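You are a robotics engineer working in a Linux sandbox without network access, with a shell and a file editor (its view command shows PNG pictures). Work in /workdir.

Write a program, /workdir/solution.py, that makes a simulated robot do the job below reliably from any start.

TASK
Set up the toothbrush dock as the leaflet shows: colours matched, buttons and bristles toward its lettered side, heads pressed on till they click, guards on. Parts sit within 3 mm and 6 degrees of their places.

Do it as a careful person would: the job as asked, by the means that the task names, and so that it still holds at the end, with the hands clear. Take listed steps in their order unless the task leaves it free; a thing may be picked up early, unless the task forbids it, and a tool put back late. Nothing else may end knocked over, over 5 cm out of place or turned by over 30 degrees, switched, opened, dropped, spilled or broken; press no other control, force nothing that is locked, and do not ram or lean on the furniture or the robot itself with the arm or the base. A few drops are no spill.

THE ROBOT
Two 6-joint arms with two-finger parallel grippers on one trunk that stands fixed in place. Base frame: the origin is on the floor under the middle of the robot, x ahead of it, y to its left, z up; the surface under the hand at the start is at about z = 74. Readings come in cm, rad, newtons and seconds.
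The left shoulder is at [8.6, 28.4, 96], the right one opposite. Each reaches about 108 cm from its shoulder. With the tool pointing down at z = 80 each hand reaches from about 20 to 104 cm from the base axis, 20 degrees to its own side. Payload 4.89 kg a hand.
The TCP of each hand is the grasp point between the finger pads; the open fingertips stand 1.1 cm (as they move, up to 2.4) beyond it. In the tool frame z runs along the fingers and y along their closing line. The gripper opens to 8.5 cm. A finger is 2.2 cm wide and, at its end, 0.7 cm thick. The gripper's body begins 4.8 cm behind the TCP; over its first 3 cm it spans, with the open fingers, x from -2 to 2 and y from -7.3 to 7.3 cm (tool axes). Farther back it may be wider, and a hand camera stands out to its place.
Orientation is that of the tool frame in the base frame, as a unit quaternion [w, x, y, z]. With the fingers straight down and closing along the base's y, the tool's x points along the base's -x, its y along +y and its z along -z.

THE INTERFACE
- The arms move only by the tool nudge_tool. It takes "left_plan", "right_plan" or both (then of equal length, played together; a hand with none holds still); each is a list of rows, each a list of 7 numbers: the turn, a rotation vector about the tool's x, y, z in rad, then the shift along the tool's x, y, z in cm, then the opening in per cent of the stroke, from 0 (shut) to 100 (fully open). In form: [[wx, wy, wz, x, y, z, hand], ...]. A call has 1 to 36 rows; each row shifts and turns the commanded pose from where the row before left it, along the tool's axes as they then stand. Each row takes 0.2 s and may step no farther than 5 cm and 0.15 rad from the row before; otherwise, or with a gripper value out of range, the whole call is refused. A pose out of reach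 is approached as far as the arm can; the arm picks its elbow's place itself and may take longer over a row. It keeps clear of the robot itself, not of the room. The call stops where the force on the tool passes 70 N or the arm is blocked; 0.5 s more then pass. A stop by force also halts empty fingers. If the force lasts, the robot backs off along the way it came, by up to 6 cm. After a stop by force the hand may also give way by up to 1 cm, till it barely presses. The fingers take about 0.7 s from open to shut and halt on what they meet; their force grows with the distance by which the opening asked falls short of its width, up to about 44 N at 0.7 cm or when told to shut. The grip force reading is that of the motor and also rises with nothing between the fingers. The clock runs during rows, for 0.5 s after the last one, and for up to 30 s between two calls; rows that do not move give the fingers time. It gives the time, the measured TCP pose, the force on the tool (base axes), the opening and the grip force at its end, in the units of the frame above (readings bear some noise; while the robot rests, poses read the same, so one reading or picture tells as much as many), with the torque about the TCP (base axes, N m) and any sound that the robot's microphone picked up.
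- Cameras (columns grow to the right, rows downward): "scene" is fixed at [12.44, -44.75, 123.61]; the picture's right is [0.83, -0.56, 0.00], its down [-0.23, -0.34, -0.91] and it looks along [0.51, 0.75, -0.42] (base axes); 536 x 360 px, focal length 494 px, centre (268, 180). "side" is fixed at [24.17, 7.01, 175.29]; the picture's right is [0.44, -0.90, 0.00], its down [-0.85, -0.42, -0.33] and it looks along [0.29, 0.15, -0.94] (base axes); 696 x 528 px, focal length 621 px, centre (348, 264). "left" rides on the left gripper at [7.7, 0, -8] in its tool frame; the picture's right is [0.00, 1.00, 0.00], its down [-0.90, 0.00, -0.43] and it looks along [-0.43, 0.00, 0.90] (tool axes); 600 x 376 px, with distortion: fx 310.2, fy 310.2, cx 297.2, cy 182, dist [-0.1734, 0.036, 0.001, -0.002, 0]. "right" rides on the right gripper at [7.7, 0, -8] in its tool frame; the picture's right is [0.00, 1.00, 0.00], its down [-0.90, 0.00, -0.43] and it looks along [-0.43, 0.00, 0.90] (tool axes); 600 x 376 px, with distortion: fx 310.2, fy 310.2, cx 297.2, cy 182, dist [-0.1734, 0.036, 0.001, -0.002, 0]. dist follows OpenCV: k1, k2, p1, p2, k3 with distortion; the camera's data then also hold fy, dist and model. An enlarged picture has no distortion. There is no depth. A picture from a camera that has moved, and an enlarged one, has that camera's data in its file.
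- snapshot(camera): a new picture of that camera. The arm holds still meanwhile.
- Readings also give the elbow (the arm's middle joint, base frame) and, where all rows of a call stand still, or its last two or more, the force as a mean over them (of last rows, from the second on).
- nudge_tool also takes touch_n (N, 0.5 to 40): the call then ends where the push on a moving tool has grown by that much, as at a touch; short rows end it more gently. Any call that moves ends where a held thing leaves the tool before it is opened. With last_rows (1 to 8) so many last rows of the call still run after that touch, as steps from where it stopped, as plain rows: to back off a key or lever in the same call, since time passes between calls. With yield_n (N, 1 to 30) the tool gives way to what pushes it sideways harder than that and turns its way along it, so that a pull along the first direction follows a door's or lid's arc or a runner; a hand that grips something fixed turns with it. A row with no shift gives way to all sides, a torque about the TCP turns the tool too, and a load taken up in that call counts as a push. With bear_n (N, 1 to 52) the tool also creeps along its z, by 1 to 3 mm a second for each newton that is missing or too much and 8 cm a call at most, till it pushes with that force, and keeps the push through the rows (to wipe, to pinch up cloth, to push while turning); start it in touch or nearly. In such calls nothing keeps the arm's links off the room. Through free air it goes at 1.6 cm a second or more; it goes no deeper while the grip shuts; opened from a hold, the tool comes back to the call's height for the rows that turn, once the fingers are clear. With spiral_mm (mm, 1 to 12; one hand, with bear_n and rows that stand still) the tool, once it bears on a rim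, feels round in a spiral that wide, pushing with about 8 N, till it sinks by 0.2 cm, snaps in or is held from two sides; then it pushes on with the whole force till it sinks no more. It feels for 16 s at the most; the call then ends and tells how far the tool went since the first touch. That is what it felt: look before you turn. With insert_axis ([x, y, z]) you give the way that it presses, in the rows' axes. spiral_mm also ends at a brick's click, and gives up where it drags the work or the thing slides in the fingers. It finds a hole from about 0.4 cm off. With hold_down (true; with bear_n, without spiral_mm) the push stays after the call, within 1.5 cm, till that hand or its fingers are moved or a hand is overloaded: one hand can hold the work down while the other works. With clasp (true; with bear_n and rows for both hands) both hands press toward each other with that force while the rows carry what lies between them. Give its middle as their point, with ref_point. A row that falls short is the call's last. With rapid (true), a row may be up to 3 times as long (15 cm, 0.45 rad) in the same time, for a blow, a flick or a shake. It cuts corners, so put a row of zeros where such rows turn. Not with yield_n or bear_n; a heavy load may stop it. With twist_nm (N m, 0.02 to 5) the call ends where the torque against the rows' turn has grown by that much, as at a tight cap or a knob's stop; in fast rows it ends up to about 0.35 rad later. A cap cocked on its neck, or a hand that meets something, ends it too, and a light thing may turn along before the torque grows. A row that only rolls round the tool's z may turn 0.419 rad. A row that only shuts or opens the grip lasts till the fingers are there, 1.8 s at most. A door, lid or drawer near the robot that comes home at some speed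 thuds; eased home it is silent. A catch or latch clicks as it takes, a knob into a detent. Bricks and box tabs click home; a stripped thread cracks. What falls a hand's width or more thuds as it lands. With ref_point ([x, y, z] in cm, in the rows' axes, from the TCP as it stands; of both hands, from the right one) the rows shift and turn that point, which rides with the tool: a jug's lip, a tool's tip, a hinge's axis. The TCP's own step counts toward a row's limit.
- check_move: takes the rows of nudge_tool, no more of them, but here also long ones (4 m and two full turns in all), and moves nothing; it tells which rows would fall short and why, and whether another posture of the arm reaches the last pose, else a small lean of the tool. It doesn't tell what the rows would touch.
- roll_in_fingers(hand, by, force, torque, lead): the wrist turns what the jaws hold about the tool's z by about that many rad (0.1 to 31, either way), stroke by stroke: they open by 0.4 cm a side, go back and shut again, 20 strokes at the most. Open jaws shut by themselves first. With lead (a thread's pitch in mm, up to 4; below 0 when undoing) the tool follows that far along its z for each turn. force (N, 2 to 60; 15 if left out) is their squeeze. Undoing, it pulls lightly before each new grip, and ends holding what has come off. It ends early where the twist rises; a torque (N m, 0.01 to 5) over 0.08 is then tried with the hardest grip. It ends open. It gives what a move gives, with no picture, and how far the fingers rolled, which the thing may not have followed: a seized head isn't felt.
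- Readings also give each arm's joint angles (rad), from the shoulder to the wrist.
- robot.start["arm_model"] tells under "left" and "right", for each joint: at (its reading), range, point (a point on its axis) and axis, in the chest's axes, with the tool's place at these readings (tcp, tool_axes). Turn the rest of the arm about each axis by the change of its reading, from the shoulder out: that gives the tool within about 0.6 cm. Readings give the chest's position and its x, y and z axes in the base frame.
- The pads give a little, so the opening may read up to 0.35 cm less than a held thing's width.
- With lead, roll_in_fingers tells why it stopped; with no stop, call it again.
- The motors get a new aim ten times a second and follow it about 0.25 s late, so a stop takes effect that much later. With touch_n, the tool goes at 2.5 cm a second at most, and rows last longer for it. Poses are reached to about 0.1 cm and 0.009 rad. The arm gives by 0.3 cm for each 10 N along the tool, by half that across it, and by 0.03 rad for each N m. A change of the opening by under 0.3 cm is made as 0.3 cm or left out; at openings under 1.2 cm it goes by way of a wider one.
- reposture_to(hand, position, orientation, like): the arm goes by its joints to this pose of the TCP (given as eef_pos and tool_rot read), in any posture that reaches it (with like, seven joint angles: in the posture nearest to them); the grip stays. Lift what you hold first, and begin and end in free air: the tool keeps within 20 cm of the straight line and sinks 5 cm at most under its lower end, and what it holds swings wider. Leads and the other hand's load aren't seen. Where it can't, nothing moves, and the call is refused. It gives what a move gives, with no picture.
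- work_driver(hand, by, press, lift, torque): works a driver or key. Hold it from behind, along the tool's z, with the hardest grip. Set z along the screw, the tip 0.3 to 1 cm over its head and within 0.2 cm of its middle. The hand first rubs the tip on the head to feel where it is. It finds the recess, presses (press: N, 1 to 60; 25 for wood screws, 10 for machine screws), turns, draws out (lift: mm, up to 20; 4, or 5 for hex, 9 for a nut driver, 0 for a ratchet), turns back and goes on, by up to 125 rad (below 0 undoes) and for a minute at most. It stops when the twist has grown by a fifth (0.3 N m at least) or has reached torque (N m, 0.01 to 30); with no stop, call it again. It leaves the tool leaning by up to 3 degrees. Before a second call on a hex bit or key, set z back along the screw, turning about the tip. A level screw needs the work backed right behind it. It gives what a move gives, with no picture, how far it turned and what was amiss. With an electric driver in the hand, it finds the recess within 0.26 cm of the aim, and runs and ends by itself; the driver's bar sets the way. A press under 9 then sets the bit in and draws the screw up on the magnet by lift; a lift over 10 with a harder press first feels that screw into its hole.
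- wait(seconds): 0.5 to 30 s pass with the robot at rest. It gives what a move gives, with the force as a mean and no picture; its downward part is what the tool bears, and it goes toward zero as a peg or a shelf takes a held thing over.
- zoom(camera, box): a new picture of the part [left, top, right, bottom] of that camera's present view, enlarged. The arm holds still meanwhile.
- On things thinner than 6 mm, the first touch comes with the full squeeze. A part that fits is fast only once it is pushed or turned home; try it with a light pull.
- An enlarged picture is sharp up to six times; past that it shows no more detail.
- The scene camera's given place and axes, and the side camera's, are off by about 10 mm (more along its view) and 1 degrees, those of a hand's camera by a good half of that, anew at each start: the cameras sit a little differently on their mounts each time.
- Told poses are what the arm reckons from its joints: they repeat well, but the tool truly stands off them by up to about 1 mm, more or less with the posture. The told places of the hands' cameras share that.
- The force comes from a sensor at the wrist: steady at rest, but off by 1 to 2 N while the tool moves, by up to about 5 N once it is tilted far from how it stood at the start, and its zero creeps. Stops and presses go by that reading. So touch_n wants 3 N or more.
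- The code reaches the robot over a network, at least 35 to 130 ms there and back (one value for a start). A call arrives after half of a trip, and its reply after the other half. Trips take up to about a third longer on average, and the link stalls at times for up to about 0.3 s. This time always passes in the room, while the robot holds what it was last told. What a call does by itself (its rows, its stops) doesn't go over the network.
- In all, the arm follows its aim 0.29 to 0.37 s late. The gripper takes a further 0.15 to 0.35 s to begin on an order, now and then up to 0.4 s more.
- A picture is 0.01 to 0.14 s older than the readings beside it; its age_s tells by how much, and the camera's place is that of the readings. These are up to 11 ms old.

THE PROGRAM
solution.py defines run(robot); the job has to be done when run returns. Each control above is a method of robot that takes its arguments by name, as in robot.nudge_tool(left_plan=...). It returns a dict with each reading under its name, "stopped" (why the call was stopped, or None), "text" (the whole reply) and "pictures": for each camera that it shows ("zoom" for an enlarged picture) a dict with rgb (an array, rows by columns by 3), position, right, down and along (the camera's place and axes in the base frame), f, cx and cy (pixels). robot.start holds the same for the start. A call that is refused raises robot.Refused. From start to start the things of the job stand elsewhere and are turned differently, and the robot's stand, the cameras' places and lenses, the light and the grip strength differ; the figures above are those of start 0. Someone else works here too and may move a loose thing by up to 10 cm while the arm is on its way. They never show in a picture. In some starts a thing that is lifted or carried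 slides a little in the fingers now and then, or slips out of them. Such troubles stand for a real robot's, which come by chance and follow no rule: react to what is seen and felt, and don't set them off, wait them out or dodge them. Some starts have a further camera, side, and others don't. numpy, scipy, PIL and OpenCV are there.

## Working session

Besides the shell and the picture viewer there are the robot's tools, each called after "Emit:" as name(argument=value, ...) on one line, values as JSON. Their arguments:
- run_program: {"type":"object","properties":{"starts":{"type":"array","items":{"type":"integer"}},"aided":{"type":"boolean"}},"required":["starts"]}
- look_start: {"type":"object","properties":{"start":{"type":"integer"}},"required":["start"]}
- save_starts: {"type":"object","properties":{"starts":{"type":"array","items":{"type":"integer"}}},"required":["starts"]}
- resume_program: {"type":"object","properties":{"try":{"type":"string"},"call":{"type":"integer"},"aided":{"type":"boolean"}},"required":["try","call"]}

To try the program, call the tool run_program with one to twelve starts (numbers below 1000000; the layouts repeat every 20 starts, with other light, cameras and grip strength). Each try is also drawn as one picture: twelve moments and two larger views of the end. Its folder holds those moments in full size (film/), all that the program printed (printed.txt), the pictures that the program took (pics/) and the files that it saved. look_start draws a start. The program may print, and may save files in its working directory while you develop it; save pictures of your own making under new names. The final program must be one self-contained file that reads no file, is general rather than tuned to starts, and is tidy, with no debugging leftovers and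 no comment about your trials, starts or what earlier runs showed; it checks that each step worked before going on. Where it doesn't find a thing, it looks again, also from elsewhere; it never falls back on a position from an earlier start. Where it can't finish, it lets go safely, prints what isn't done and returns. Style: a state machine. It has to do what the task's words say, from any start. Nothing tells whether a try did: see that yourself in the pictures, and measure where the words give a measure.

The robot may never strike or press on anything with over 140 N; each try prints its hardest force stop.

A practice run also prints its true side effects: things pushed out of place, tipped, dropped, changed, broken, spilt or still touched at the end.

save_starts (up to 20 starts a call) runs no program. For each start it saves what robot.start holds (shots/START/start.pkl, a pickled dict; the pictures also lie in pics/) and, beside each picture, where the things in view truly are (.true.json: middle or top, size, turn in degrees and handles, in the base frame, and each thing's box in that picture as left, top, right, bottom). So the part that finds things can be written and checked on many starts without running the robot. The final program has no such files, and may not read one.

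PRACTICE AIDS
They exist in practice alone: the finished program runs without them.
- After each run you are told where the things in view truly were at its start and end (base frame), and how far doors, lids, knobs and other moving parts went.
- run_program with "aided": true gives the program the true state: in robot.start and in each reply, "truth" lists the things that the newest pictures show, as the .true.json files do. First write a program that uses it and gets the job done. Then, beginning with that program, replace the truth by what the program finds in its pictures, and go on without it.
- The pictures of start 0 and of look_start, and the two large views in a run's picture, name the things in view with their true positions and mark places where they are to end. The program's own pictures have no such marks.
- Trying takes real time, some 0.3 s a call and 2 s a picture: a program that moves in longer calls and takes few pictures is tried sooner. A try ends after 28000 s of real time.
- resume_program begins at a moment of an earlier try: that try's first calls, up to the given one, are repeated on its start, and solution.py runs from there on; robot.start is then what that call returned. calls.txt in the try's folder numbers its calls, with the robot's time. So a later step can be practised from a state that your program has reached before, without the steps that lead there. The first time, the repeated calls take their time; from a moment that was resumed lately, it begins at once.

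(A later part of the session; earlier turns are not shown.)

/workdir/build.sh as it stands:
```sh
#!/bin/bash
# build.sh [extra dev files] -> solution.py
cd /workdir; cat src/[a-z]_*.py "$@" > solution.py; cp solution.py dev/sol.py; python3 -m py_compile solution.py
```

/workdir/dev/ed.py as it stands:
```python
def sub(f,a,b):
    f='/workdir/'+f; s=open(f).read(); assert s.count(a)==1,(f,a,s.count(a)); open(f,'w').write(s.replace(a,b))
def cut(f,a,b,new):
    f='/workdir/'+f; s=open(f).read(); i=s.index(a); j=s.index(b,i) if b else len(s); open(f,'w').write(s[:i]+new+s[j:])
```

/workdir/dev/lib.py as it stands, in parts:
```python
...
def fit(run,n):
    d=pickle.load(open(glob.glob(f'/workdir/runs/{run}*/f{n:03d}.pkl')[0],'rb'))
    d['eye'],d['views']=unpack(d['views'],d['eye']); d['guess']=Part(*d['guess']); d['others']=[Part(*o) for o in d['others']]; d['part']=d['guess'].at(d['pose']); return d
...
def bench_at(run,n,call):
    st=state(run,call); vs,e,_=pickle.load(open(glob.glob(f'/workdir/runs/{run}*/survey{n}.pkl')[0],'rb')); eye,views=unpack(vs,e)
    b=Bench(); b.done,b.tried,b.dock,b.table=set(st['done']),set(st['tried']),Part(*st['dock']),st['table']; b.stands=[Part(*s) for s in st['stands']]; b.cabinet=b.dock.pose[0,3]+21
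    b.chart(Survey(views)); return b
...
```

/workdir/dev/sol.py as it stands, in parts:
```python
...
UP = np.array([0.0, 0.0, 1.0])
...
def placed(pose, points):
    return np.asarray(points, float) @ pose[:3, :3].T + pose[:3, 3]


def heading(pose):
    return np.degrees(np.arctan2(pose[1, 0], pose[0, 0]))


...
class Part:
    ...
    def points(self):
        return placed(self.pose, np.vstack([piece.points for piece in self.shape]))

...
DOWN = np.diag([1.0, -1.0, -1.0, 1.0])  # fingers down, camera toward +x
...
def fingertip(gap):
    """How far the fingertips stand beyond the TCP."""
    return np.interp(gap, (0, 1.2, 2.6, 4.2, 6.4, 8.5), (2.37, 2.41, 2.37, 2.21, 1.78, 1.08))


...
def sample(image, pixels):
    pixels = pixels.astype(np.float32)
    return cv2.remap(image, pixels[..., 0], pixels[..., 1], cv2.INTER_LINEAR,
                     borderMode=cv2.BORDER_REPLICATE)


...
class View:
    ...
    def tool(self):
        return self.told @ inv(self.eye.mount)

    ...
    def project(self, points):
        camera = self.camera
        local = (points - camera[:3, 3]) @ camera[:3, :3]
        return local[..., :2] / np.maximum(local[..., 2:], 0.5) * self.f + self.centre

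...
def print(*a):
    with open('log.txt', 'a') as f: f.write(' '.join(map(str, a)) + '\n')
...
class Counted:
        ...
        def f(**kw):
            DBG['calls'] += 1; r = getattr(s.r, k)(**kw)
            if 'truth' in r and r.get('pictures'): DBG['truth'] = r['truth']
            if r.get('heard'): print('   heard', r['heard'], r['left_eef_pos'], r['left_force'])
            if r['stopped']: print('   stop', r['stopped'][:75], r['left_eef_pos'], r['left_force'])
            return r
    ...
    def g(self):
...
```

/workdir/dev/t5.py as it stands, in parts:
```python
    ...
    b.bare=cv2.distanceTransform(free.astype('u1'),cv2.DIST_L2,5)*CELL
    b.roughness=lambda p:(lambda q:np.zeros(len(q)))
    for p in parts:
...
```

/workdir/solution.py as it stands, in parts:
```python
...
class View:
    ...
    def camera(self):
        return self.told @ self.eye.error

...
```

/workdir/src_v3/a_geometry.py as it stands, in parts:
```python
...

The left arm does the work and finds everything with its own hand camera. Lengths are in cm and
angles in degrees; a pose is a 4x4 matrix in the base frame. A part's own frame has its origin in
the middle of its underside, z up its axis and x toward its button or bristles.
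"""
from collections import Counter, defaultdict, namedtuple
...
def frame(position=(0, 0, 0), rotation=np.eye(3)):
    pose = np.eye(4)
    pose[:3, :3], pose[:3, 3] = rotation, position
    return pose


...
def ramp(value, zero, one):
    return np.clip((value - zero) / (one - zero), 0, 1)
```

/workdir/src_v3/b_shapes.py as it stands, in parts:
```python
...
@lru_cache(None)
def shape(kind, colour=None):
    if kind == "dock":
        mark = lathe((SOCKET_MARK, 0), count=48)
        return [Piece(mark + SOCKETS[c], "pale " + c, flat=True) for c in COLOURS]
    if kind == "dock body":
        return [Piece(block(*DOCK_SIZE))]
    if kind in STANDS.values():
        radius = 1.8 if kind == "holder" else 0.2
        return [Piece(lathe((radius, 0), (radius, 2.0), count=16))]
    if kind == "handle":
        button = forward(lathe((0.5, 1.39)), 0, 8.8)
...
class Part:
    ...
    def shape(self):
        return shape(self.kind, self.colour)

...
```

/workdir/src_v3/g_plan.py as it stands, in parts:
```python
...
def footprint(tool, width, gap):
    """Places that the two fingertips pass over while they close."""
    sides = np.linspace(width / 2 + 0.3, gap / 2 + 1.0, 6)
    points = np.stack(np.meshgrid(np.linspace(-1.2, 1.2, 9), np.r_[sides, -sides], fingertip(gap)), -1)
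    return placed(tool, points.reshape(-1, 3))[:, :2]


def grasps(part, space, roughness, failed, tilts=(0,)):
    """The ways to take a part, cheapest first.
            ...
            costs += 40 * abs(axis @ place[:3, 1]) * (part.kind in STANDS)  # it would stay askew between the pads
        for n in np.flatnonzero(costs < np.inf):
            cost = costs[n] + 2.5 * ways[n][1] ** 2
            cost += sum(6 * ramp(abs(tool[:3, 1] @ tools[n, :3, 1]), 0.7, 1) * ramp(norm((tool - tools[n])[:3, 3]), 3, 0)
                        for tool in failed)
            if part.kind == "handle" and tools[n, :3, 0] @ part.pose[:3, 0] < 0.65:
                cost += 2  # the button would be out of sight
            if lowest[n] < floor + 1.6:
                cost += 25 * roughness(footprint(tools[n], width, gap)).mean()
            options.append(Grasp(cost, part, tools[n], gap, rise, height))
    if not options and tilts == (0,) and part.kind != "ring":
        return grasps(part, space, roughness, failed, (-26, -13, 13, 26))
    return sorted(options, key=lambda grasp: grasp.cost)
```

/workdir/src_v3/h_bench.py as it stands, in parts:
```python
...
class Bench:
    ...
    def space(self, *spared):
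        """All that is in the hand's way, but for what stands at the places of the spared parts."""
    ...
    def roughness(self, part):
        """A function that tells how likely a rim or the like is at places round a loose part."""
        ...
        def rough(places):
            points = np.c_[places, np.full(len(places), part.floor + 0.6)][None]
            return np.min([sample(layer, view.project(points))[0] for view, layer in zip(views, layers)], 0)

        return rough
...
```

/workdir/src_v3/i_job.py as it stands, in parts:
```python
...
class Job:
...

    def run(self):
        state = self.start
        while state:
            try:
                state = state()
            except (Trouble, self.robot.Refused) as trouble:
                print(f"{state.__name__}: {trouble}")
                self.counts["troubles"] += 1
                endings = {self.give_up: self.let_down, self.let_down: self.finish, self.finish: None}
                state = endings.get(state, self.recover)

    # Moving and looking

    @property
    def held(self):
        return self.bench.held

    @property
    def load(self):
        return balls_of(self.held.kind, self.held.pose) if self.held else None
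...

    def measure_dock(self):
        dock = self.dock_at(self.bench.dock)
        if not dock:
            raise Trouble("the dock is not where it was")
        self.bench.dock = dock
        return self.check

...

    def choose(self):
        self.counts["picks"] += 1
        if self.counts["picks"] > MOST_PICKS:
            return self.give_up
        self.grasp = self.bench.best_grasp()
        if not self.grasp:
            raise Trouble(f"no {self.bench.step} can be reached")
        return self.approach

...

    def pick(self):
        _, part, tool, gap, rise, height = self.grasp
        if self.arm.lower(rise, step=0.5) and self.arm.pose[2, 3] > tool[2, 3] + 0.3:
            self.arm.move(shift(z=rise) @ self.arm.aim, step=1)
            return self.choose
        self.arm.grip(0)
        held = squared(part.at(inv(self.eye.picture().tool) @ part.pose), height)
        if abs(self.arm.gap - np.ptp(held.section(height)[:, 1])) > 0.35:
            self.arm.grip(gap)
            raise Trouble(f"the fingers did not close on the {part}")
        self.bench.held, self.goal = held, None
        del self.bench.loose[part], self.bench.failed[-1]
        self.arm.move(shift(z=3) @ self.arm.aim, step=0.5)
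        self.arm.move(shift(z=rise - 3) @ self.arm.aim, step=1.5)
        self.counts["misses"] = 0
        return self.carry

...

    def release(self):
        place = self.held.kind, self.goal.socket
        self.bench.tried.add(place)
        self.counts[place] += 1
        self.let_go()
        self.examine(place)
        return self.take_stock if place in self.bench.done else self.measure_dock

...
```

```bash
cd /workdir; sed -n 333,341p runs/024_start26/calls.txt | cut -c1-260; sed -n 254,262p runs/024_start31/calls.txt | cut -c1-200; ls runs/024_start26/pics | grep -E "^3(3[4-9])" ; ls runs/024_start31/pics | grep -E "^2(5[5-9]|60)"; grep -h "gap .* held" runs/02[34]*/log.txt | awk '{print $2}' | sort -n | uniq -c | tr '\n' ' '
```

```text
333 774.8 s zoom
334 776.0 s nudge_tool
335 778.8 s nudge_tool
336 784.5 s nudge_tool
337 785.5 s nudge_tool
338 785.6 s zoom
339 786.9 s nudge_tool
340 787.9 s nudge_tool
341 792.0 s nudge_tool
254 612.8 s zoom
255 614.0 s nudge_tool
256 616.9 s nudge_tool
257 622.6 s nudge_tool
258 623.7 s nudge_tool
259 623.8 s zoom
260 625.1 s nudge_tool
261 626.3 s nudge_tool
262 630.4 s nudge_tool
334_zoom.json
334_zoom.png
337_zoom.json
337_zoom.png
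256_zoom.json
256_zoom.png
258_zoom.json
258_zoom.png
      5 1.18       8 1.19      36 1.2       8 1.21       8 1.22       3 1.75      15 1.76      10 1.77       2 1.78       1 1.86       5 1.87       4 1.88       6 1.89       2 1.9       8 1.91      13 1.92       1 1.94       6 1.95      16 1.96       2 1.97       2 1.98      10 2.03      18 2.04      10 2.05       1 2.07       4 2.08       1 2.09       1 2.27       1 2.28       1 2.36       1 2.65       4 2.66      10 2.67      26 2.68      25 2.69       4 2.7 
```

```bash
cd /workdir; ls runs/024_start26/pics | grep png | sort -n | awk -F_ '$1>95 && $1<345' | tail -8 | tr '\n' ' '; python3 - <<'E'
import glob,cv2,numpy as np
def nth(run,call):
    C=[l.split() for l in open(f'/workdir/runs/{run}/calls.txt') if l[0].isdigit()]
    k=sum(c[-1]=='zoom' and int(c[0])<=call for c in C)
    F=sorted(glob.glob(f'/workdir/runs/{run}/pics/*_zoom.png'),key=lambda f:int(f.split('/')[-1].split('_')[0]))
    print(len(F),sum(c[-1]=='zoom' for c in C),F[k-1]); return cv2.imread(F[k-1])
cv2.imwrite('/workdir/m.png',np.vstack([np.hstack([nth('024_start26',333)[:370,:600],nth('024_start26',338)[:370,:600]]),np.hstack([nth('024_start31',254)[:370,:600],nth('024_start31',259)[:370,:600]])]))
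E
```

```text
314_zoom.png 316_zoom.png 322_zoom.png 327_zoom.png 332_zoom.png 334_zoom.png 337_zoom.png 343_zoom.png 198 198 /workdir/runs/024_start26/pics/377_zoom.png
198 198 /workdir/runs/024_start26/pics/382_zoom.png
162 162 /workdir/runs/024_start31/pics/294_zoom.png
162 162 /workdir/runs/024_start31/pics/300_zoom.png
```

View /workdir/m.png

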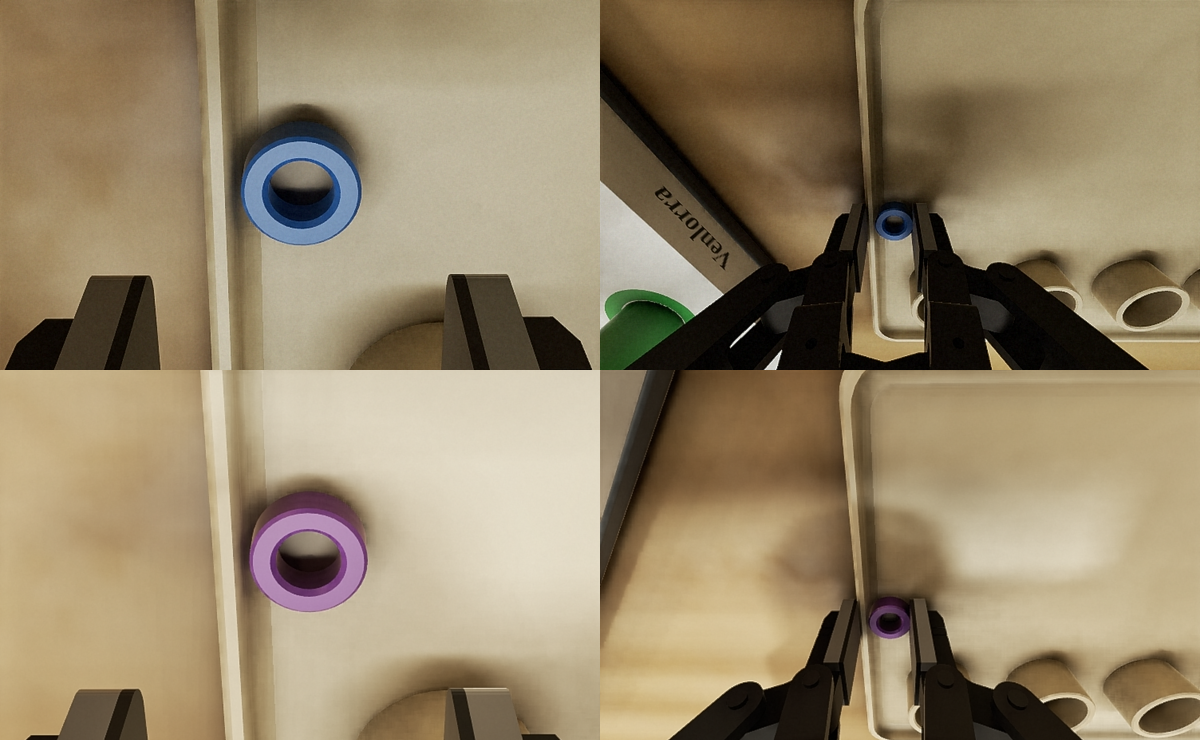

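```bash
cd /workdir; cat > dev/t25.py <<'E'
exec(open('/workdir/dev/lib.py').read())
import re
for r in sorted(glob.glob('/workdir/runs/024*/log.txt')):
    run=r.split('/')[-2]; call=0; out=[]; b=None
    for l in open(r):
        m=re.match(r'\[(\d+) ',l)
        if m: call=int(m[1])
        if l.rstrip().endswith('] choose') and out: break
        m=re.match(r'\s+#(\d+) recognise \w+ ring .* e(\S+) ev(\S+)',l)
        if m and float(m[2])>.6:
            d=fit(run,int(m[1])); p=d['part']
            if b is None: b=bench_at(run,1,call)
            b.loose={p:d['views']}; g=grasps(p,b.space(p),b.roughness(p),[])[0]
            out.append(f"{p.colour[0]} c{g.cost:.1f} y{heading(g.tool@DOWN):.0f} a{(inv(g.tool)@p.pose)[0,3]:.1f} g{g.gap:.1f}")
    print(run,' | '.join(out),flush=True)
E
python3 dev/t25.py; cat > /tmp/e8.py <<'E'
exec(open('/workdir/dev/ed.py').read())
sub('src/g_plan.py','''                cost += 25 * roughness(footprint(tools[n], width, gap)).mean()
''','''                rough = roughness(footprint(tools[n], width, gap))
                cost += 25 * rough.mean() + 8 * np.median(rough, 1).max()  # worst of all is a rim across the way
''')
sub('src/g_plan.py','''    """Places that the two fingertips pass over while they close."""''','''    """Rows of places that the two fingertips pass over while they close."""''')
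sub('src/g_plan.py','''    points = np.stack(np.meshgrid(np.linspace(-1.2, 1.2, 9), np.r_[sides, -sides], fingertip(gap)), -1)
    return placed(tool, points.reshape(-1, 3))[:, :2]
''','''    return placed(tool, np.dstack(np.meshgrid(np.linspace(-1.2, 1.2, 9), np.r_[sides, -sides], fingertip(gap))))
''')
sub('src/h_bench.py','''            points = np.c_[places, np.full(len(places), part.floor + 0.6)][None]
            return np.min([sample(layer, view.project(points))[0] for view, layer in zip(views, layers)], 0)
''','''            points = places * (1, 1, 0) + (part.floor + 0.6) * UP
            return np.min([sample(layer, view.project(points)) for view, layer in zip(views, layers)], 0)
''')
E
python3 /tmp/e8.py; sed -i 's/np.zeros(len(q))/np.zeros(q.shape[:2])/' dev/t5.py; echo; python3 dev/t25.py
```

```text
024_start26 b c5.1 y-165 a-0.4 g3.5 | g c0.4 y180 a0.0 g3.5 | o c0.4 y-135 a0.0 g3.5 | p c0.8 y180 a0.5 g3.5
024_start29 b c9.0 y-165 a-0.8 g3.5 | g c0.2 y-165 a0.0 g3.5 | o c1.2 y180 a0.5 g3.5 | p c1.4 y-180 a-0.0 g2.8
024_start31 b c1.1 y105 a0.0 g3.5 | g c0.2 y-165 a0.0 g3.5 | o c0.2 y-150 a0.0 g3.5 | p c4.5 y-180 a0.0 g3.5
024_start32 b c0.2 y-180 a-0.0 g3.5 | g c2.1 y-90 a-0.4 g3.5 | o c0.4 y165 a0.0 g3.5 | p c0.2 y-180 a-0.0 g3.5
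024_start33 b c0.2 y180 a0.0 g3.5 | g c0.3 y-150 a0.0 g3.5 | o c1.3 y-135 a0.5 g3.5 | p c1.9 y90 a0.0 g3.5
024_start34 b c3.3 y105 a-0.4 g2.8 | g c0.3 y-165 a0.0 g3.5 | o c1.3 y-135 a0.5 g3.5 | p c0.2 y-165 a0.0 g3.5
024_start35 b c0.8 y180 a0.5 g3.5 | g c1.3 y-165 a-0.5 g3.5 | o c0.2 y-165 a-0.0 g3.5 | p c6.8 y-90 a-0.0 g3.5
024_start57 b c0.2 y-180 a0.0 g3.5 | g c2.5 y90 a0.8 g3.5 | o c2.3 y-90 a-0.5 g3.5 | p c0.5 y-150 a-0.0 g3.5

024_start26 b c8.1 y105 a-0.8 g2.8 | g c0.7 y180 a0.0 g3.5 | o c0.6 y-90 a0.0 g3.5 | p c0.8 y180 a0.5 g3.5
024_start29 b c9.8 y-165 a-0.8 g3.5 | g c0.2 y180 a0.0 g3.5 | o c2.1 y180 a0.5 g2.8 | p c2.2 y-180 a-0.0 g2.8
024_start31 b c1.9 y105 a0.0 g3.5 | g c0.2 y-180 a0.0 g3.5 | o c0.3 y-165 a0.0 g3.5 | p c6.7 y105 a-0.8 g2.8
024_start32 b c0.2 y-180 a-0.0 g3.5 | g c3.7 y-90 a-0.8 g3.5 | o c0.4 y165 a0.0 g3.5 | p c0.2 y-180 a-0.0 g3.5
024_start33 b c0.2 y180 a0.0 g3.5 | g c0.3 y-150 a0.0 g3.5 | o c2.0 y-135 a0.8 g3.5 | p c3.1 y90 a0.0 g3.5
024_start34 b c4.1 y105 a-0.4 g2.8 | g c0.9 y-150 a0.0 g3.5 | o c1.9 y-135 a0.8 g3.5 | p c0.3 y180 a0.0 g3.5
024_start35 b c1.6 y180 a0.5 g3.5 | g c1.7 y180 a-0.5 g3.5 | o c0.2 y-165 a-0.0 g3.5 | p c11.7 y-180 a-0.8 g2.8
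024_start57 b c0.2 y-180 a0.0 g3.5 | g c3.0 y90 a0.8 g3.5 | o c3.1 y-90 a-0.5 g3.5 | p c0.7 y-165 a0.4 g3.5
```

```bash
cd /workdir; cat > /tmp/e9.py <<'E'
exec(open('/workdir/dev/ed.py').read())
cut('src/i_job.py','    def run(self):','    # Moving and looking','''    def run(self):
        """A state that fails leads to the recovery; from there on, each failure leads nearer to the end."""
        state = self.start
        endings = {self.recover: self.give_up, self.give_up: self.let_down, self.let_down: self.finish,
                   self.finish: None}
        while state:
            try:
                state = state()
            except (Trouble, self.robot.Refused, ValueError, cv2.error) as trouble:
                print(f"{state.__name__}: {trouble}")
                self.counts["troubles"] += 1
                state = endings.get(state, self.recover)

''')
E
python3 /tmp/e9.py; ./build.sh; awk 'length>120{print FILENAME": "FNR": "$0}' src/*; python3 -m pyflakes solution.py 2>&1 | head; python3 - <<'E'
import ast,re,collections
s=open('/workdir/solution.py').read(); t=ast.parse(s)
names=collections.Counter(re.findall(r'[A-Za-z_]\w*',s))
d=[n.name for n in ast.walk(t) if isinstance(n,(ast.FunctionDef,ast.ClassDef))]+[n.id for n in ast.walk(t) if isinstance(n,ast.Name) and isinstance(n.ctx,ast.Store)]+[a.asname or a.name for n in ast.walk(t) if isinstance(n,(ast.Import,ast.ImportFrom)) for a in n.names]+[n.attr for n in ast.walk(t) if isinstance(n,ast.Attribute) and isinstance(n.ctx,ast.Store)]
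print([n for n in set(d) if names[n]<2])
for f in ast.walk(t):
    if isinstance(f,ast.FunctionDef):
        st={n.id for n in ast.walk(f) if isinstance(n,ast.Name) and isinstance(n.ctx,ast.Store)}|{a.arg for a in f.args.args}; ld={n.id for n in ast.walk(f) if isinstance(n,ast.Name) and isinstance(n.ctx,ast.Load)}
        if st-ld-{'_','self'}: print(f.name,st-ld-{'_','self'})
print([ (f.name) for f in ast.walk(t) if isinstance(f,ast.FunctionDef) and not ast.get_docstring(f) and f.end_lineno-f.lineno>7])
E
grep -n -i "start\b.*[0-9]\|trial\|truth\|debug\|open(" solution.py | grep -v "start\[" | head; grep -n "#" solution.py | grep -v "# ---" | cut -c1-150
```

```text
src/g_plan.py: 116:             cost += sum(6 * ramp(abs(tool[:3, 1] @ tools[n, :3, 1]), 0.7, 1) * ramp(norm((tool - tools[n])[:3, 3]), 3, 0)
python3.13: No module named pyflakes
['__str__']
['shape', 'pick']
275:def between(start, end, step=2.0, step_turn=0.1):
277:    roll = posture(np.array([start, end]))[1]
672:    start, total = part.pose, np.zeros(6)
1448:            self.arm.move(shift(z=5) @ start, step=1.5)
1451:            self.arm.move(start, step=1.5, touch_n=8)
1664:            self.arm.move(start, step=1)
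1692:            self.arm.move(start, step=1)
71:COLOURS = ("blue", "green", "orange", "purple")  # left to right, seen from the lettered side
72:STEPS = ("handle", "ring", "head", "guard")      # the leaflet's order
74:STANDS = {"handle": "holder", "head": "peg"}     # what these parts stand on in their trays
77:# The dock's frame lies in the middle of its top, with x toward the lettered side.
80:# Where each part belongs, from the floor of its socket.
218:DOWN = np.diag([1.0, -1.0, -1.0, 1.0])  # fingers down, camera toward +x
219:# What is in the arm's way: balls (x, y, z, radius), the floor's height, the y of the wall on the right,
220:# and the x beyond which the links have to stay low, under the wall cabinet.
424:# Hue from, to, and the saturation at which a colour begins to count and counts fully.
430:# The play of a fit: how far a thing may shift (cm) and turn (rad) from where it is expected.
759:    if guess.kind in STANDS and guess.lying:  # it may be propped on something
830:# Heights on a part's axis at which it is looked for.
939:        for outward, across in ((-x - 4, y), (y - 42, x), (-y - 42, x)):  # the front edge and the two ends
977:        if len(poses) > 1:  # what seems to stand may lie instead
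985:# How each kind is held: the heights on its axis (the later ones only where it lies), how far the fingertips
986:# reach past, the angle between the ways to close on it, how far the hand may lean while it stands, and how
987:# far aside of the fingers' middle it may be.
996:# A way to look: from how far, at which angles from the vertical (best first), and how far off the fingers'
997:# line the target may lie in the picture; beyond 30 degrees it shows between the fingers.
1094:            costs += 40 * abs(axis @ place[:3, 1]) * (part.kind in STANDS)  # it would stay askew between the pads
1100:                cost += 2  # the button would be out of sight
1103:                cost += 25 * rough.mean() + 8 * np.median(rough, 1).max()  # worst of all is a rim across the way
1112:# The turns about its own axis that leave a part the same.
1140:        self.done, self.tried = set(), set()  # places (kind, socket) that are filled, or perhaps filled
1141:        self.loose = {}  # the parts that are found, with the views of them
1142:        self.held = None  # the part in the fingers, with its pose in the tool frame
1143:        self.guesses = defaultdict(list)  # for each kind and colour, (score, part) where it is yet to be looked for
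1144:        self.stands, self.failed = [], []  # holders and pegs; tool poses at which a grasp went wrong
1276:            fall = 0.7 if part.kind == "ring" else 0.3 * rest.lying  # the fingertips may reach past it
1294:                continue  # the camera would not see past the held part
1324:SURVEY_CHANGES = ((0, 0, 180), (-3, 10, 140), (-3, -8, 220))  # shift and bearing, from survey to survey
1327:# A part that touches no higher than this above its seat has found its way on.
1371:    # Moving and looking
1530:    # States
1612:        self.bench.failed.append(tool)  # till the part is held
```

```bash
cd /workdir; cat > /tmp/e10.py <<'E'
exec(open('/workdir/dev/ed.py').read())
sub('src/g_plan.py','''            cost += sum(6 * ramp(abs(tool[:3, 1] @ tools[n, :3, 1]), 0.7, 1) * ramp(norm((tool - tools[n])[:3, 3]), 3, 0)
                        for tool in failed)
''','''            for tool in failed:
                cost += 6 * ramp(abs(tool[:3, 1] @ tools[n, :3, 1]), 0.7, 1) * ramp(norm((tool - tools[n])[:3, 3]), 3, 0)
'''.replace("cost += 6 * ramp(abs(tool[:3, 1] @ tools[n, :3, 1]), 0.7, 1) * ramp(norm((tool - tools[n])[:3, 3]), 3, 0)","change = inv(tool) @ tools[n]\n                cost += 6 * ramp(abs(change[1, 1]), 0.7, 1) * ramp(norm(change[:3, 3]), 3, 0)"))
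sub('src/b_shapes.py','def shape(kind, colour=None):\n','def shape(kind, colour=None):\n    """The pieces of a thing, in its own frame."""\n')
sub('src/i_job.py','    def pick(self):\n','    def pick(self):\n        """Grasps and lifts the part, if the fingers get down to it and close to its width."""\n')
sub('src/i_job.py','    def release(self):\n','    def release(self):\n        """Leaves the part on its seat and looks whether it sits right."""\n')
sub('src/i_job.py','    def choose(self):\n','    def choose(self):\n        """Picks the next part and the way to grasp it."""\n')
sub('src/i_job.py','    def measure_dock(self):\n','    def measure_dock(self):\n        """Measures the dock anew, before a part on it is judged a second time."""\n')
sub('src/a_geometry.py','''The left arm does the work and finds everything with its own hand camera. Lengths are in cm and
angles in degrees; a pose is a 4x4 matrix in the base frame. A part's own frame has its origin in
the middle of its underside, z up its axis and x toward its button or bristles.
''','''The left arm does the work and finds everything with its own hand camera: handles first, then rings,
heads and guards. The states of the job run

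    start > survey > calibrate > take_stock > ... > review > finish
    for each part:   take_stock > choose > approach > pick > carry > insert > release or press
    to grasp anew:   carry > put_down > take_stock
    after a trouble: recover > survey > find_dock > check or carry
    after too many:  give_up > let_down > finish

Lengths are in cm and angles in degrees; a pose is a 4x4 matrix in the base frame. A part's own frame
has its origin in the middle of its underside, z up its axis and x toward its button or bristles.
''')
E
python3 /tmp/e10.py; ./build.sh; awk 'length>120' solution.py; tail -5 solution.py; timeout 300 python3 dev/t5.py no 0 17; rm -rf src_v4; cp -r src src_v4; md5sum solution.py
```

```text
        return None


def run(robot):
    Job(robot).run()
0 ha2/L-5 gu2/L-5 gu2/L-5 27
17 ha2/L-5 gu58/L-10>lie gu35/L35>up 34
b390910cc3b6437129703a1613dd6b45  solution.py
```

Emit:
run_program(starts=[100,101,102,103,104,105,106,107])

```text
start 100: the program ran to its end; ended at 1419 s after 638 calls; force stops 0; side effects: none; picture: runs/025_start100/film.png
truly, at the start (base frame, cm): toothbrush dock middle [53.1, 22.4, 75.8], turned -3.0 degrees; blue toothbrush handle middle [59.2, 48.6, 82.7], turned -96.0 degrees; blue marker ring middle [46.8, 53.5, 75.0], turned -128.0 degrees; bristle guard middle [60.2, -3.5, 75.7], turned -143.0 degrees; green toothbrush handle middle [60.3, 59.7, 82.7], turned -96.0 degrees; green marker ring middle [56.0, 53.3, 75.0], turned -102.0 degrees; bristle guard middle [51.9, 2.4, 75.7], turned 1.0 degrees; orange toothbrush handle middle [58.6, 43.0, 82.7], turned -96.0 degrees; orange marker ring middle [58.4, 71.8, 74.4], turned -109.0 degrees; bristle guard middle [55.1, -5.6, 75.7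], turned -169.0 degrees; purple toothbrush handle middle [59.8, 54.1, 82.7], turned -96.0 degrees; purple marker ring middle [51.5, 52.8, 75.0], turned 138.0 degrees; bristle guard middle [60.1, 2.9, 75.7], turned -58.0 degrees; brush head middle [64.5, 3.7, 78.4], turned -89.0 degrees; brush head middle [64.7, -1.7, 78.4], turned -89.0 degrees; brush head middle [64.8, -7.1, 78.4], turned -89.0 degrees
truly, at the end (base frame, cm): toothbrush dock middle [53.1, 22.4, 75.8], turned -3.0 degrees; blue toothbrush handle middle [44.1, 22.9, 83.3], turned -2.0 degrees; blue marker ring middle [44.1, 22.9, 89.1], turned -134.0 degrees; bristle guard middle [44.1, 22.5, 96.1], turned 177.0 degrees; green toothbrush handle middle [50.1, 22.5, 83.3], turned -4.0 degrees; green marker ring middle [50.1, 22.5, 89.1], turned -105.0 degrees; bristle guard middle [50.1, 22.2, 96.2], turned -3.0 degrees; orange toothbrush handle middle [56.1, 22.3, 83.3], turned -4.0 degrees; orange marker ring middle [56.1, 22.3, 89.1], turned 159.0 degrees; bristle guard middle [62.1, 21.6, 96.2], turned 177.0 degrees; purple toothbrush handle middle [62.1, 21.9, 83.3], turned -3.0 degrees; purple marker ring middle [62.1, 22.0, 89.1], turned 135.0 degrees; bristle guard middle [56.1, 22.0, 96.1], turned -3.0 degrees; brush head middle [62.1, 21.7, 93.3], turned -3.0 degrees; brush head middle [56.1, 22.1, 93.3], turned -3.0 degrees; brush head middle [44.0, 22.7, 93.3], turned -3.0 degrees
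pick: the fingers did not close on the blue ring

start 101: the program ran to its end; ended at 4945 s after 1661 calls; force stops 0; side effects: none; picture: runs/025_start101/film.png
truly, at the start (base frame, cm): toothbrush dock middle [54.1, 24.0, 75.8], turned -180.0 degrees; blue toothbrush handle middle [62.8, 39.7, 82.7], turned -90.0 degrees; blue marker ring middle [52.4, 44.4, 75.0], turned -69.0 degrees; bristle guard middle [54.6, -24.9, 75.7], turned 50.0 degrees; green toothbrush handle middle [62.8, 50.9, 82.7], turned -90.0 degrees; green marker ring middle [58.6, 39.8, 75.0], turned -85.0 degrees; bristle guard middle [53.0, -6.1, 75.7], turned -127.0 degrees; orange toothbrush handle middle [62.8, 34.1, 82.7], turned -90.0 degrees; orange marker ring middle [57.2, 60.9, 74.4], turned -65.0 degrees; bristle guard middle [50.1, -21.4, 75.7], turned 165.0 degrees; purple toothbrush handle middle [62.8, 45.3, 82.7], turned -90.0 degrees; purple marker ring middle [50.4, 38.3, 75.0], turned 175.0 degrees; bristle guard middle [51.1, -10.0, 75.7], turned 162.0 degrees; brush head middle [64.2, -7.2, 78.4], turned -96.0 degrees; brush head middle [63.6, -12.5, 78.4], turned -96.0 degrees; brush head middle [63.1, -17.9, 78.4], turned -96.0 degrees
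truly, at the end (base frame, cm): toothbrush dock middle [54.1, 24.0, 75.8], turned -180.0 degrees; blue toothbrush handle middle [63.1, 24.1, 83.3], turned 179.0 degrees; blue marker ring middle [63.1, 24.1, 89.1], turned -70.0 degrees; bristle guard middle [54.6, -24.9, 75.7], turned 50.0 degrees; green toothbrush handle middle [57.1, 24.0, 83.3], turned 180.0 degrees; green marker ring middle [57.1, 24.0, 89.1], turned -85.0 degrees; bristle guard middle [53.0, -6.1, 75.7], turned -127.0 degrees; orange toothbrush handle middle [51.0, 24.0, 83.3], turned 179.0 degrees; orange marker ring middle [51.1, 24.0, 89.1], turned -80.0 degrees; bristle guard middle [50.1, -21.4, 75.7], turned 165.0 degrees; purple toothbrush handle middle [45.0, 23.9, 83.3], turned 180.0 degrees; purple marker ring middle [45.1, 23.9, 89.1], turned 175.0 degrees; bristle guard middle [51.1, -10.0, 75.7], turned 162.0 degrees; brush head middle [45.0, 24.1, 93.3], turned 180.0 degrees; brush head middle [51.0, 24.2, 93.3], turned -180.0 degrees; brush head middle [57.2, 19.0, 77.1], turned -164.0 degrees
carry: stopped in row 32 (left hand): the held thing left the tool; the commanded pose is now the measured one
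take_stock: no head is found
take_stock: the arm fell short
take_stock: no head is found
take_stock: no head is found
take_stock: the arm fell short
take_stock: no head is found
take_stock: no head is found
take_stock: the arm fell short
take_stock: no head is found
take_stock: no head is found
take_stock: no head is found
take_stock: no head is found
take_stock: no head is found
take_stock: the arm fell short
take_stock: no head is found
take_stock: no head is found
take_stock: the arm fell short
Not done: the guard at the blue socket is not in its place.
Not done: the guard at the green socket is not in its place.
Not done: the guard at the orange socket is not in its place.
Not done: the guard at the purple socket is not in its place.
Not done: the head at the green socket is not in its place.

start 102: the program ran to its end; ended at 1239 s after 554 calls; force stops 0; side effects: none; picture: runs/025_start102/film.png
truly, at the start (base frame, cm): toothbrush dock middle [68.0, 19.6, 75.8], turned 138.0 degrees; blue toothbrush handle middle [72.8, 44.7, 82.7], turned -90.0 degrees; blue marker ring middle [68.5, 57.1, 75.0], turned -165.0 degrees; bristle guard middle [58.2, -9.1, 75.7], turned 95.0 degrees; green toothbrush handle middle [72.8, 55.9, 82.7], turned -90.0 degrees; green marker ring middle [67.4, 40.7, 75.0], turned -2.0 degrees; bristle guard middle [64.3, -18.5, 75.7], turned -120.0 degrees; orange toothbrush handle middle [72.8, 39.1, 82.7], turned -90.0 degrees; orange marker ring middle [55.4, 51.8, 74.4], turned 77.0 degrees; bristle guard middle [66.0, -4.7, 75.7], turned 23.0 degrees; purple toothbrush handle middle [72.8, 50.3, 82.7], turned -90.0 degrees; purple marker ring middle [69.0, 51.1, 75.0], turned -80.0 degrees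; bristle guard middle [75.6, -4.5, 75.7], turned -74.0 degrees; brush head middle [72.3, -1.8, 78.4], turned -100.0 degrees; brush head middle [71.3, -7.1, 78.4], turned -100.0 degrees; brush head middle [70.4, -12.4, 78.4], turned -100.0 degrees
truly, at the end (base frame, cm): toothbrush dock middle [68.0, 19.6, 75.8], turned 138.0 degrees; blue toothbrush handle middle [74.8, 13.6, 83.3], turned 138.0 degrees; blue marker ring middle [74.8, 13.5, 89.1], turned 152.0 degrees; bristle guard middle [61.4, 25.8, 96.2], turned 138.0 degrees; green toothbrush handle middle [70.3, 17.6, 83.3], turned 137.0 degrees; green marker ring middle [70.2, 17.6, 89.1], turned 1.0 degrees; bristle guard middle [70.5, 17.9, 96.2], turned -42.0 degrees; orange toothbrush handle middle [65.7, 21.6, 83.3], turned 138.0 degrees; orange marker ring middle [65.8, 21.6, 89.1], turned 65.0 degrees; bristle guard middle [75.0, 13.8, 96.2], turned -42.0 degrees; purple toothbrush handle middle [61.2, 25.6, 83.3], turned 137.0 degrees; purple marker ring middle [61.3, 25.5, 89.1], turned -78.0 degrees; bristle guard middle [66.0, 21.9, 96.1], turned -42.0 degrees; brush head middle [74.9, 13.7, 93.3], turned 139.0 degrees; brush head middle [70.4, 17.7, 93.3], turned 138.0 degrees; brush head middle [61.4, 25.7, 93.3], turned 138.0 degrees

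start 103: the program ran to its end; ended at 1775 s after 759 calls; force stops 0; side effects: none; picture: runs/025_start103/film.png
truly, at the start (base frame, cm): toothbrush dock middle [62.3, 19.3, 75.8], turned 33.0 degrees; blue toothbrush handle middle [62.2, 44.7, 82.7], turned -87.0 degrees; blue marker ring middle [50.4, 50.1, 75.0], turned -9.0 degrees; bristle guard middle [56.9, -5.1, 75.7], turned 117.0 degrees; green toothbrush handle middle [61.5, 55.9, 82.7], turned -87.0 degrees; green marker ring middle [62.4, 33.9, 74.4], turned 134.0 degrees; bristle guard middle [50.8, 0.6, 75.7], turned 119.0 degrees; orange toothbrush handle middle [62.5, 39.2, 82.7], turned -87.0 degrees; orange marker ring middle [54.9, 52.3, 75.0], turned -46.0 degrees; bristle guard middle [53.1, -11.3, 75.7], turned -84.0 degrees; purple toothbrush handle middle [61.9, 50.3, 82.7], turned -87.0 degrees; purple marker ring middle [50.6, 41.4, 75.0], turned -163.0 degrees; bristle guard middle [53.0, -6.1, 75.7], turned 142.0 degrees; brush head middle [62.1, -1.4, 78.4], turned -90.0 degrees; brush head middle [62.1, -6.8, 78.4], turned -90.0 degrees; brush head middle [62.1, -12.2, 78.4], turned -90.0 degrees
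truly, at the end (base frame, cm): toothbrush dock middle [62.3, 19.3, 75.8], turned 33.0 degrees; blue toothbrush handle middle [54.7, 14.4, 83.3], turned 31.0 degrees; blue marker ring middle [54.8, 14.4, 89.1], turned -30.0 degrees; bristle guard middle [65.0, 20.5, 96.1], turned -147.0 degrees; green toothbrush handle middle [59.7, 17.7, 83.3], turned 32.0 degrees; green marker ring middle [59.8, 17.6, 89.1], turned -148.0 degrees; bristle guard middle [70.1, 23.8, 96.2], turned -148.0 degrees; orange toothbrush handle middle [64.8, 20.9, 83.3], turned 31.0 degrees; orange marker ring middle [64.8, 20.9, 89.1], turned -88.0 degrees; bristle guard middle [54.9, 14.1, 96.1], turned -148.0 degrees; purple toothbrush handle middle [69.9, 24.2, 83.3], turned 32.0 degrees; purple marker ring middle [69.9, 24.2, 89.1], turned -161.0 degrees; bristle guard middle [59.9, 17.4, 96.1], turned 33.0 degrees; brush head middle [64.9, 20.7, 93.3], turned 32.0 degrees; brush head middle [59.8, 17.5, 93.3], turned 33.0 degrees; brush head middle [54.8, 14.2, 93.3], turned 32.0 degrees
pick: the fingers did not close on the blue ring
carry: stopped in row 9 (left hand): the held thing left the tool; the commanded pose is now the measured one
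carry: stopped in row 7 (left hand): the held thing left the tool; the commanded pose is now the measured one

start 104: the program ran to its end; ended at 1722 s after 739 calls; force stops 0; side effects: none; picture: runs/025_start104/film.png
truly, at the start (base frame, cm): toothbrush dock middle [70.9, 24.0, 75.8], turned -170.0 degrees; blue toothbrush handle middle [77.8, 49.7, 82.7], turned -90.0 degrees; blue marker ring middle [65.6, 49.4, 75.0], turned 35.0 degrees; bristle guard middle [80.6, -11.3, 75.7], turned -20.0 degrees; green toothbrush handle middle [77.8, 60.9, 82.7], turned -90.0 degrees; green marker ring middle [64.6, 45.8, 75.0], turned 1.0 degrees; bristle guard middle [70.2, -3.4, 75.7], turned -122.0 degrees; orange toothbrush handle middle [77.8, 44.1, 82.7], turned -90.0 degrees; orange marker ring middle [60.0, 67.6, 74.4], turned -178.0 degrees; bristle guard middle [70.9, -15.1, 75.7], turned 76.0 degrees; purple toothbrush handle middle [77.8, 55.3, 82.7], turned -90.0 degrees; purple marker ring middle [73.8, 55.6, 75.0], turned -176.0 degrees; bristle guard middle [66.8, -16.0, 75.7], turned -13.0 degrees; brush head middle [74.5, 3.0, 78.4], turned -81.0 degrees; brush head middle [75.4, -2.4, 78.4], turned -81.0 degrees; brush head middle [76.2, -7.7, 78.4], turned -81.0 degrees
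truly, at the end (base frame, cm): toothbrush dock middle [70.9, 24.0, 75.8], turned -170.0 degrees; blue toothbrush handle middle [79.9, 25.5, 83.3], turned -170.0 degrees; blue marker ring middle [79.9, 25.5, 89.1], turned -1.0 degrees; bristle guard middle [67.9, 24.0, 96.1], turned -170.0 degrees; green toothbrush handle middle [73.9, 24.5, 83.3], turned -169.0 degrees; green marker ring middle [73.9, 24.5, 89.1], turned 11.0 degrees; bristle guard middle [73.8, 24.9, 96.2], turned 10.0 degrees; orange toothbrush handle middle [68.0, 23.5, 83.3], turned -170.0 degrees; orange marker ring middle [68.0, 23.6, 89.1], turned 162.0 degrees; bristle guard middle [62.1, 22.9, 96.2], turned 10.0 degrees; purple toothbrush handle middle [62.1, 22.5, 83.3], turned -169.0 degrees; purple marker ring middle [62.1, 22.5, 89.1], turned 179.0 degrees; bristle guard middle [79.8, 25.9, 96.2], turned 10.0 degrees; brush head middle [62.1, 22.7, 93.3], turned -170.0 degrees; brush head middle [73.9, 24.7, 93.3], turned -171.0 degrees; brush head middle [67.9, 23.8, 93.3], turned -170.0 degrees
carry: stopped in row 14 (left hand): the held thing left the tool; the commanded pose is now the measured one
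carry: stopped in row 7 (left hand): the held thing left the tool; the commanded pose is now the measured one

start 105: the program ran to its end; ended at 1486 s after 646 calls; force stops 0; side effects: none; picture: runs/025_start105/film.png
truly, at the start (base frame, cm): toothbrush dock middle [69.3, 8.8, 75.8], turned 37.0 degrees; blue toothbrush handle middle [70.2, 33.3, 82.7], turned -95.0 degrees; blue marker ring middle [65.1, 32.2, 75.0], turned 172.0 degrees; bristle guard middle [67.5, -15.2, 75.7], turned -171.0 degrees; green toothbrush handle middle [71.1, 44.5, 82.7], turned -95.0 degrees; green marker ring middle [64.6, 37.0, 75.0], turned -83.0 degrees; bristle guard middle [66.8, -10.5, 75.7], turned -71.0 degrees; orange toothbrush handle middle [69.8, 27.7, 82.7], turned -95.0 degrees; orange marker ring middle [62.1, 46.4, 75.0], turned -180.0 degrees; bristle guard middle [69.5, -29.1, 75.7], turned 35.0 degrees; purple toothbrush handle middle [70.7, 38.9, 82.7], turned -95.0 degrees; purple marker ring middle [62.2, 27.0, 75.0], turned -118.0 degrees; bristle guard middle [60.6, -20.8, 75.7], turned -28.0 degrees; brush head middle [72.0, -11.5, 78.4], turned -86.0 degrees; brush head middle [72.4, -16.8, 78.4], turned -86.0 degrees; brush head middle [72.7, -22.2, 78.4], turned -86.0 degrees
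truly, at the end (base frame, cm): toothbrush dock middle [69.3, 8.8, 75.8], turned 37.0 degrees; blue toothbrush handle middle [62.2, 3.4, 83.3], turned 39.0 degrees; blue marker ring middle [62.2, 3.4, 89.1], turned 149.0 degrees; bristle guard middle [62.4, 3.1, 96.2], turned -143.0 degrees; green toothbrush handle middle [66.9, 7.0, 83.3], turned 37.0 degrees; green marker ring middle [66.9, 7.0, 89.1], turned -138.0 degrees; bristle guard middle [72.0, 10.2, 96.2], turned 37.0 degrees; orange toothbrush handle middle [71.7, 10.6, 83.3], turned 36.0 degrees; orange marker ring middle [71.8, 10.6, 89.1], turned -128.0 degrees; bristle guard middle [67.1, 6.7, 96.2], turned 38.0 degrees; purple toothbrush handle middle [76.5, 14.3, 83.3], turned 36.0 degrees; purple marker ring middle [76.5, 14.3, 89.1], turned -35.0 degrees; bristle guard middle [76.7, 14.0, 96.2], turned 37.0 degrees; brush head middle [76.6, 14.2, 93.3], turned 37.0 degrees; brush head middle [62.3, 3.2, 93.3], turned 37.0 degrees; brush head middle [67.0, 6.8, 93.3], turned 37.0 degrees

start 106: the program ran to its end; ended at 1315 s after 602 calls; force stops 0; side effects: none; picture: runs/025_start106/film.png
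truly, at the start (base frame, cm): toothbrush dock middle [54.5, 18.6, 75.8], turned -155.0 degrees; blue toothbrush handle middle [57.8, 39.7, 82.7], turned -90.0 degrees; blue marker ring middle [53.1, 31.6, 75.0], turned -14.0 degrees; bristle guard middle [45.4, -17.9, 75.7], turned 76.0 degrees; green toothbrush handle middle [57.8, 50.9, 82.7], turned -90.0 degrees; green marker ring middle [53.3, 41.8, 75.0], turned 106.0 degrees; bristle guard middle [60.5, -14.3, 75.7], turned -166.0 degrees; orange toothbrush handle middle [57.8, 34.1, 82.7], turned -90.0 degrees; orange marker ring middle [50.9, 67.1, 74.4], turned 25.0 degrees; bristle guard middle [51.5, -8.0, 75.7], turned -126.0 degrees; purple toothbrush handle middle [57.8, 45.3, 82.7], turned -90.0 degrees; purple marker ring middle [44.5, 38.9, 75.0], turned -34.0 degrees; bristle guard middle [51.5, -19.3, 75.7], turned -91.0 degrees; brush head middle [57.1, -6.4, 78.4], turned -90.0 degrees; brush head middle [57.1, -11.8, 78.4], turned -90.0 degrees; brush head middle [57.1, -17.2, 78.4], turned -90.0 degrees
truly, at the end (base frame, cm): toothbrush dock middle [54.5, 18.6, 75.8], turned -155.0 degrees; blue toothbrush handle middle [62.7, 22.4, 83.3], turned -156.0 degrees; blue marker ring middle [62.7, 22.4, 89.1], turned -19.0 degrees; bristle guard middle [51.6, 17.8, 96.2], turned 25.0 degrees; green toothbrush handle middle [57.2, 19.8, 83.3], turned -155.0 degrees; green marker ring middle [57.2, 19.8, 89.1], turned 100.0 degrees; bristle guard middle [62.5, 22.7, 96.1], turned -155.0 degrees; orange toothbrush handle middle [51.7, 17.4, 83.3], turned -155.0 degrees; orange marker ring middle [51.7, 17.4, 89.1], turned -69.0 degrees; bristle guard middle [46.2, 15.2, 96.2], turned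 -156.0 degrees; purple toothbrush handle middle [46.3, 14.9, 83.3], turned -156.0 degrees; purple marker ring middle [46.3, 14.9, 89.1], turned -55.0 degrees; bristle guard middle [57.1, 20.2, 96.2], turned -155.0 degrees; brush head middle [46.2, 15.0, 93.3], turned -155.0 degrees; brush head middle [51.6, 17.6, 93.3], turned -155.0 degrees; brush head middle [62.6, 22.6, 93.3], turned -155.0 degrees
pick: the fingers did not close on the blue ring

start 107: the program ran to its end; ended at 1421 s after 641 calls; force stops 0; side effects: none; picture: runs/025_start107/film.png
truly, at the start (base frame, cm): toothbrush dock middle [71.3, 14.8, 75.8], turned 174.0 degrees; blue toothbrush handle middle [77.8, 44.7, 82.7], turned -90.0 degrees; blue marker ring middle [69.4, 43.9, 75.0], turned -23.0 degrees; bristle guard middle [75.7, 1.2, 75.7], turned -64.0 degrees; green toothbrush handle middle [77.8, 55.9, 82.7], turned -90.0 degrees; green marker ring middle [59.2, 38.2, 74.4], turned 83.0 degrees; bristle guard middle [72.5, -14.9, 75.7], turned 149.0 degrees; orange toothbrush handle middle [77.8, 39.1, 82.7], turned -90.0 degrees; orange marker ring middle [65.9, 62.5, 74.4], turned -164.0 degrees; bristle guard middle [66.7, -14.3, 75.7], turned 1.0 degrees; purple toothbrush handle middle [77.8, 50.3, 82.7], turned -90.0 degrees; purple marker ring middle [64.4, 47.3, 75.0], turned -75.0 degrees; bristle guard middle [61.3, -23.7, 75.1], turned 176.0 degrees; brush head middle [79.3, -1.6, 78.4], turned -96.0 degrees; brush head middle [78.8, -6.9, 78.4], turned -96.0 degrees; brush head middle [78.3, -12.3, 78.4], turned -96.0 degrees
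truly, at the end (base frame, cm): toothbrush dock middle [71.3, 14.8, 75.8], turned 174.0 degrees; blue toothbrush handle middle [80.3, 13.9, 83.3], turned 175.0 degrees; blue marker ring middle [80.3, 13.9, 89.1], turned -28.0 degrees; bristle guard middle [62.5, 16.0, 96.1], turned -6.0 degrees; green toothbrush handle middle [74.3, 14.5, 83.3], turned 174.0 degrees; green marker ring middle [74.3, 14.5, 89.1], turned 77.0 degrees; bristle guard middle [74.4, 14.9, 96.2], turned 175.0 degrees; orange toothbrush handle middle [68.4, 15.1, 83.3], turned 174.0 degrees; orange marker ring middle [68.4, 15.1, 89.1], turned 134.0 degrees; bristle guard middle [68.4, 15.5, 96.2], turned -5.0 degrees; purple toothbrush handle middle [62.4, 15.7, 83.3], turned 174.0 degrees; purple marker ring middle [62.5, 15.7, 89.1], turned -80.0 degrees; bristle guard middle [80.4, 14.3, 96.2], turned 174.0 degrees; brush head middle [62.4, 15.9, 93.3], turned 174.0 degrees; brush head middle [68.4, 15.3, 93.3], turned 174.0 degrees; brush head middle [74.3, 14.7, 93.3], turned 175.0 degrees
carry: stopped in row 6 (left hand): the held thing left the tool; the commanded pose is now the measured one
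```

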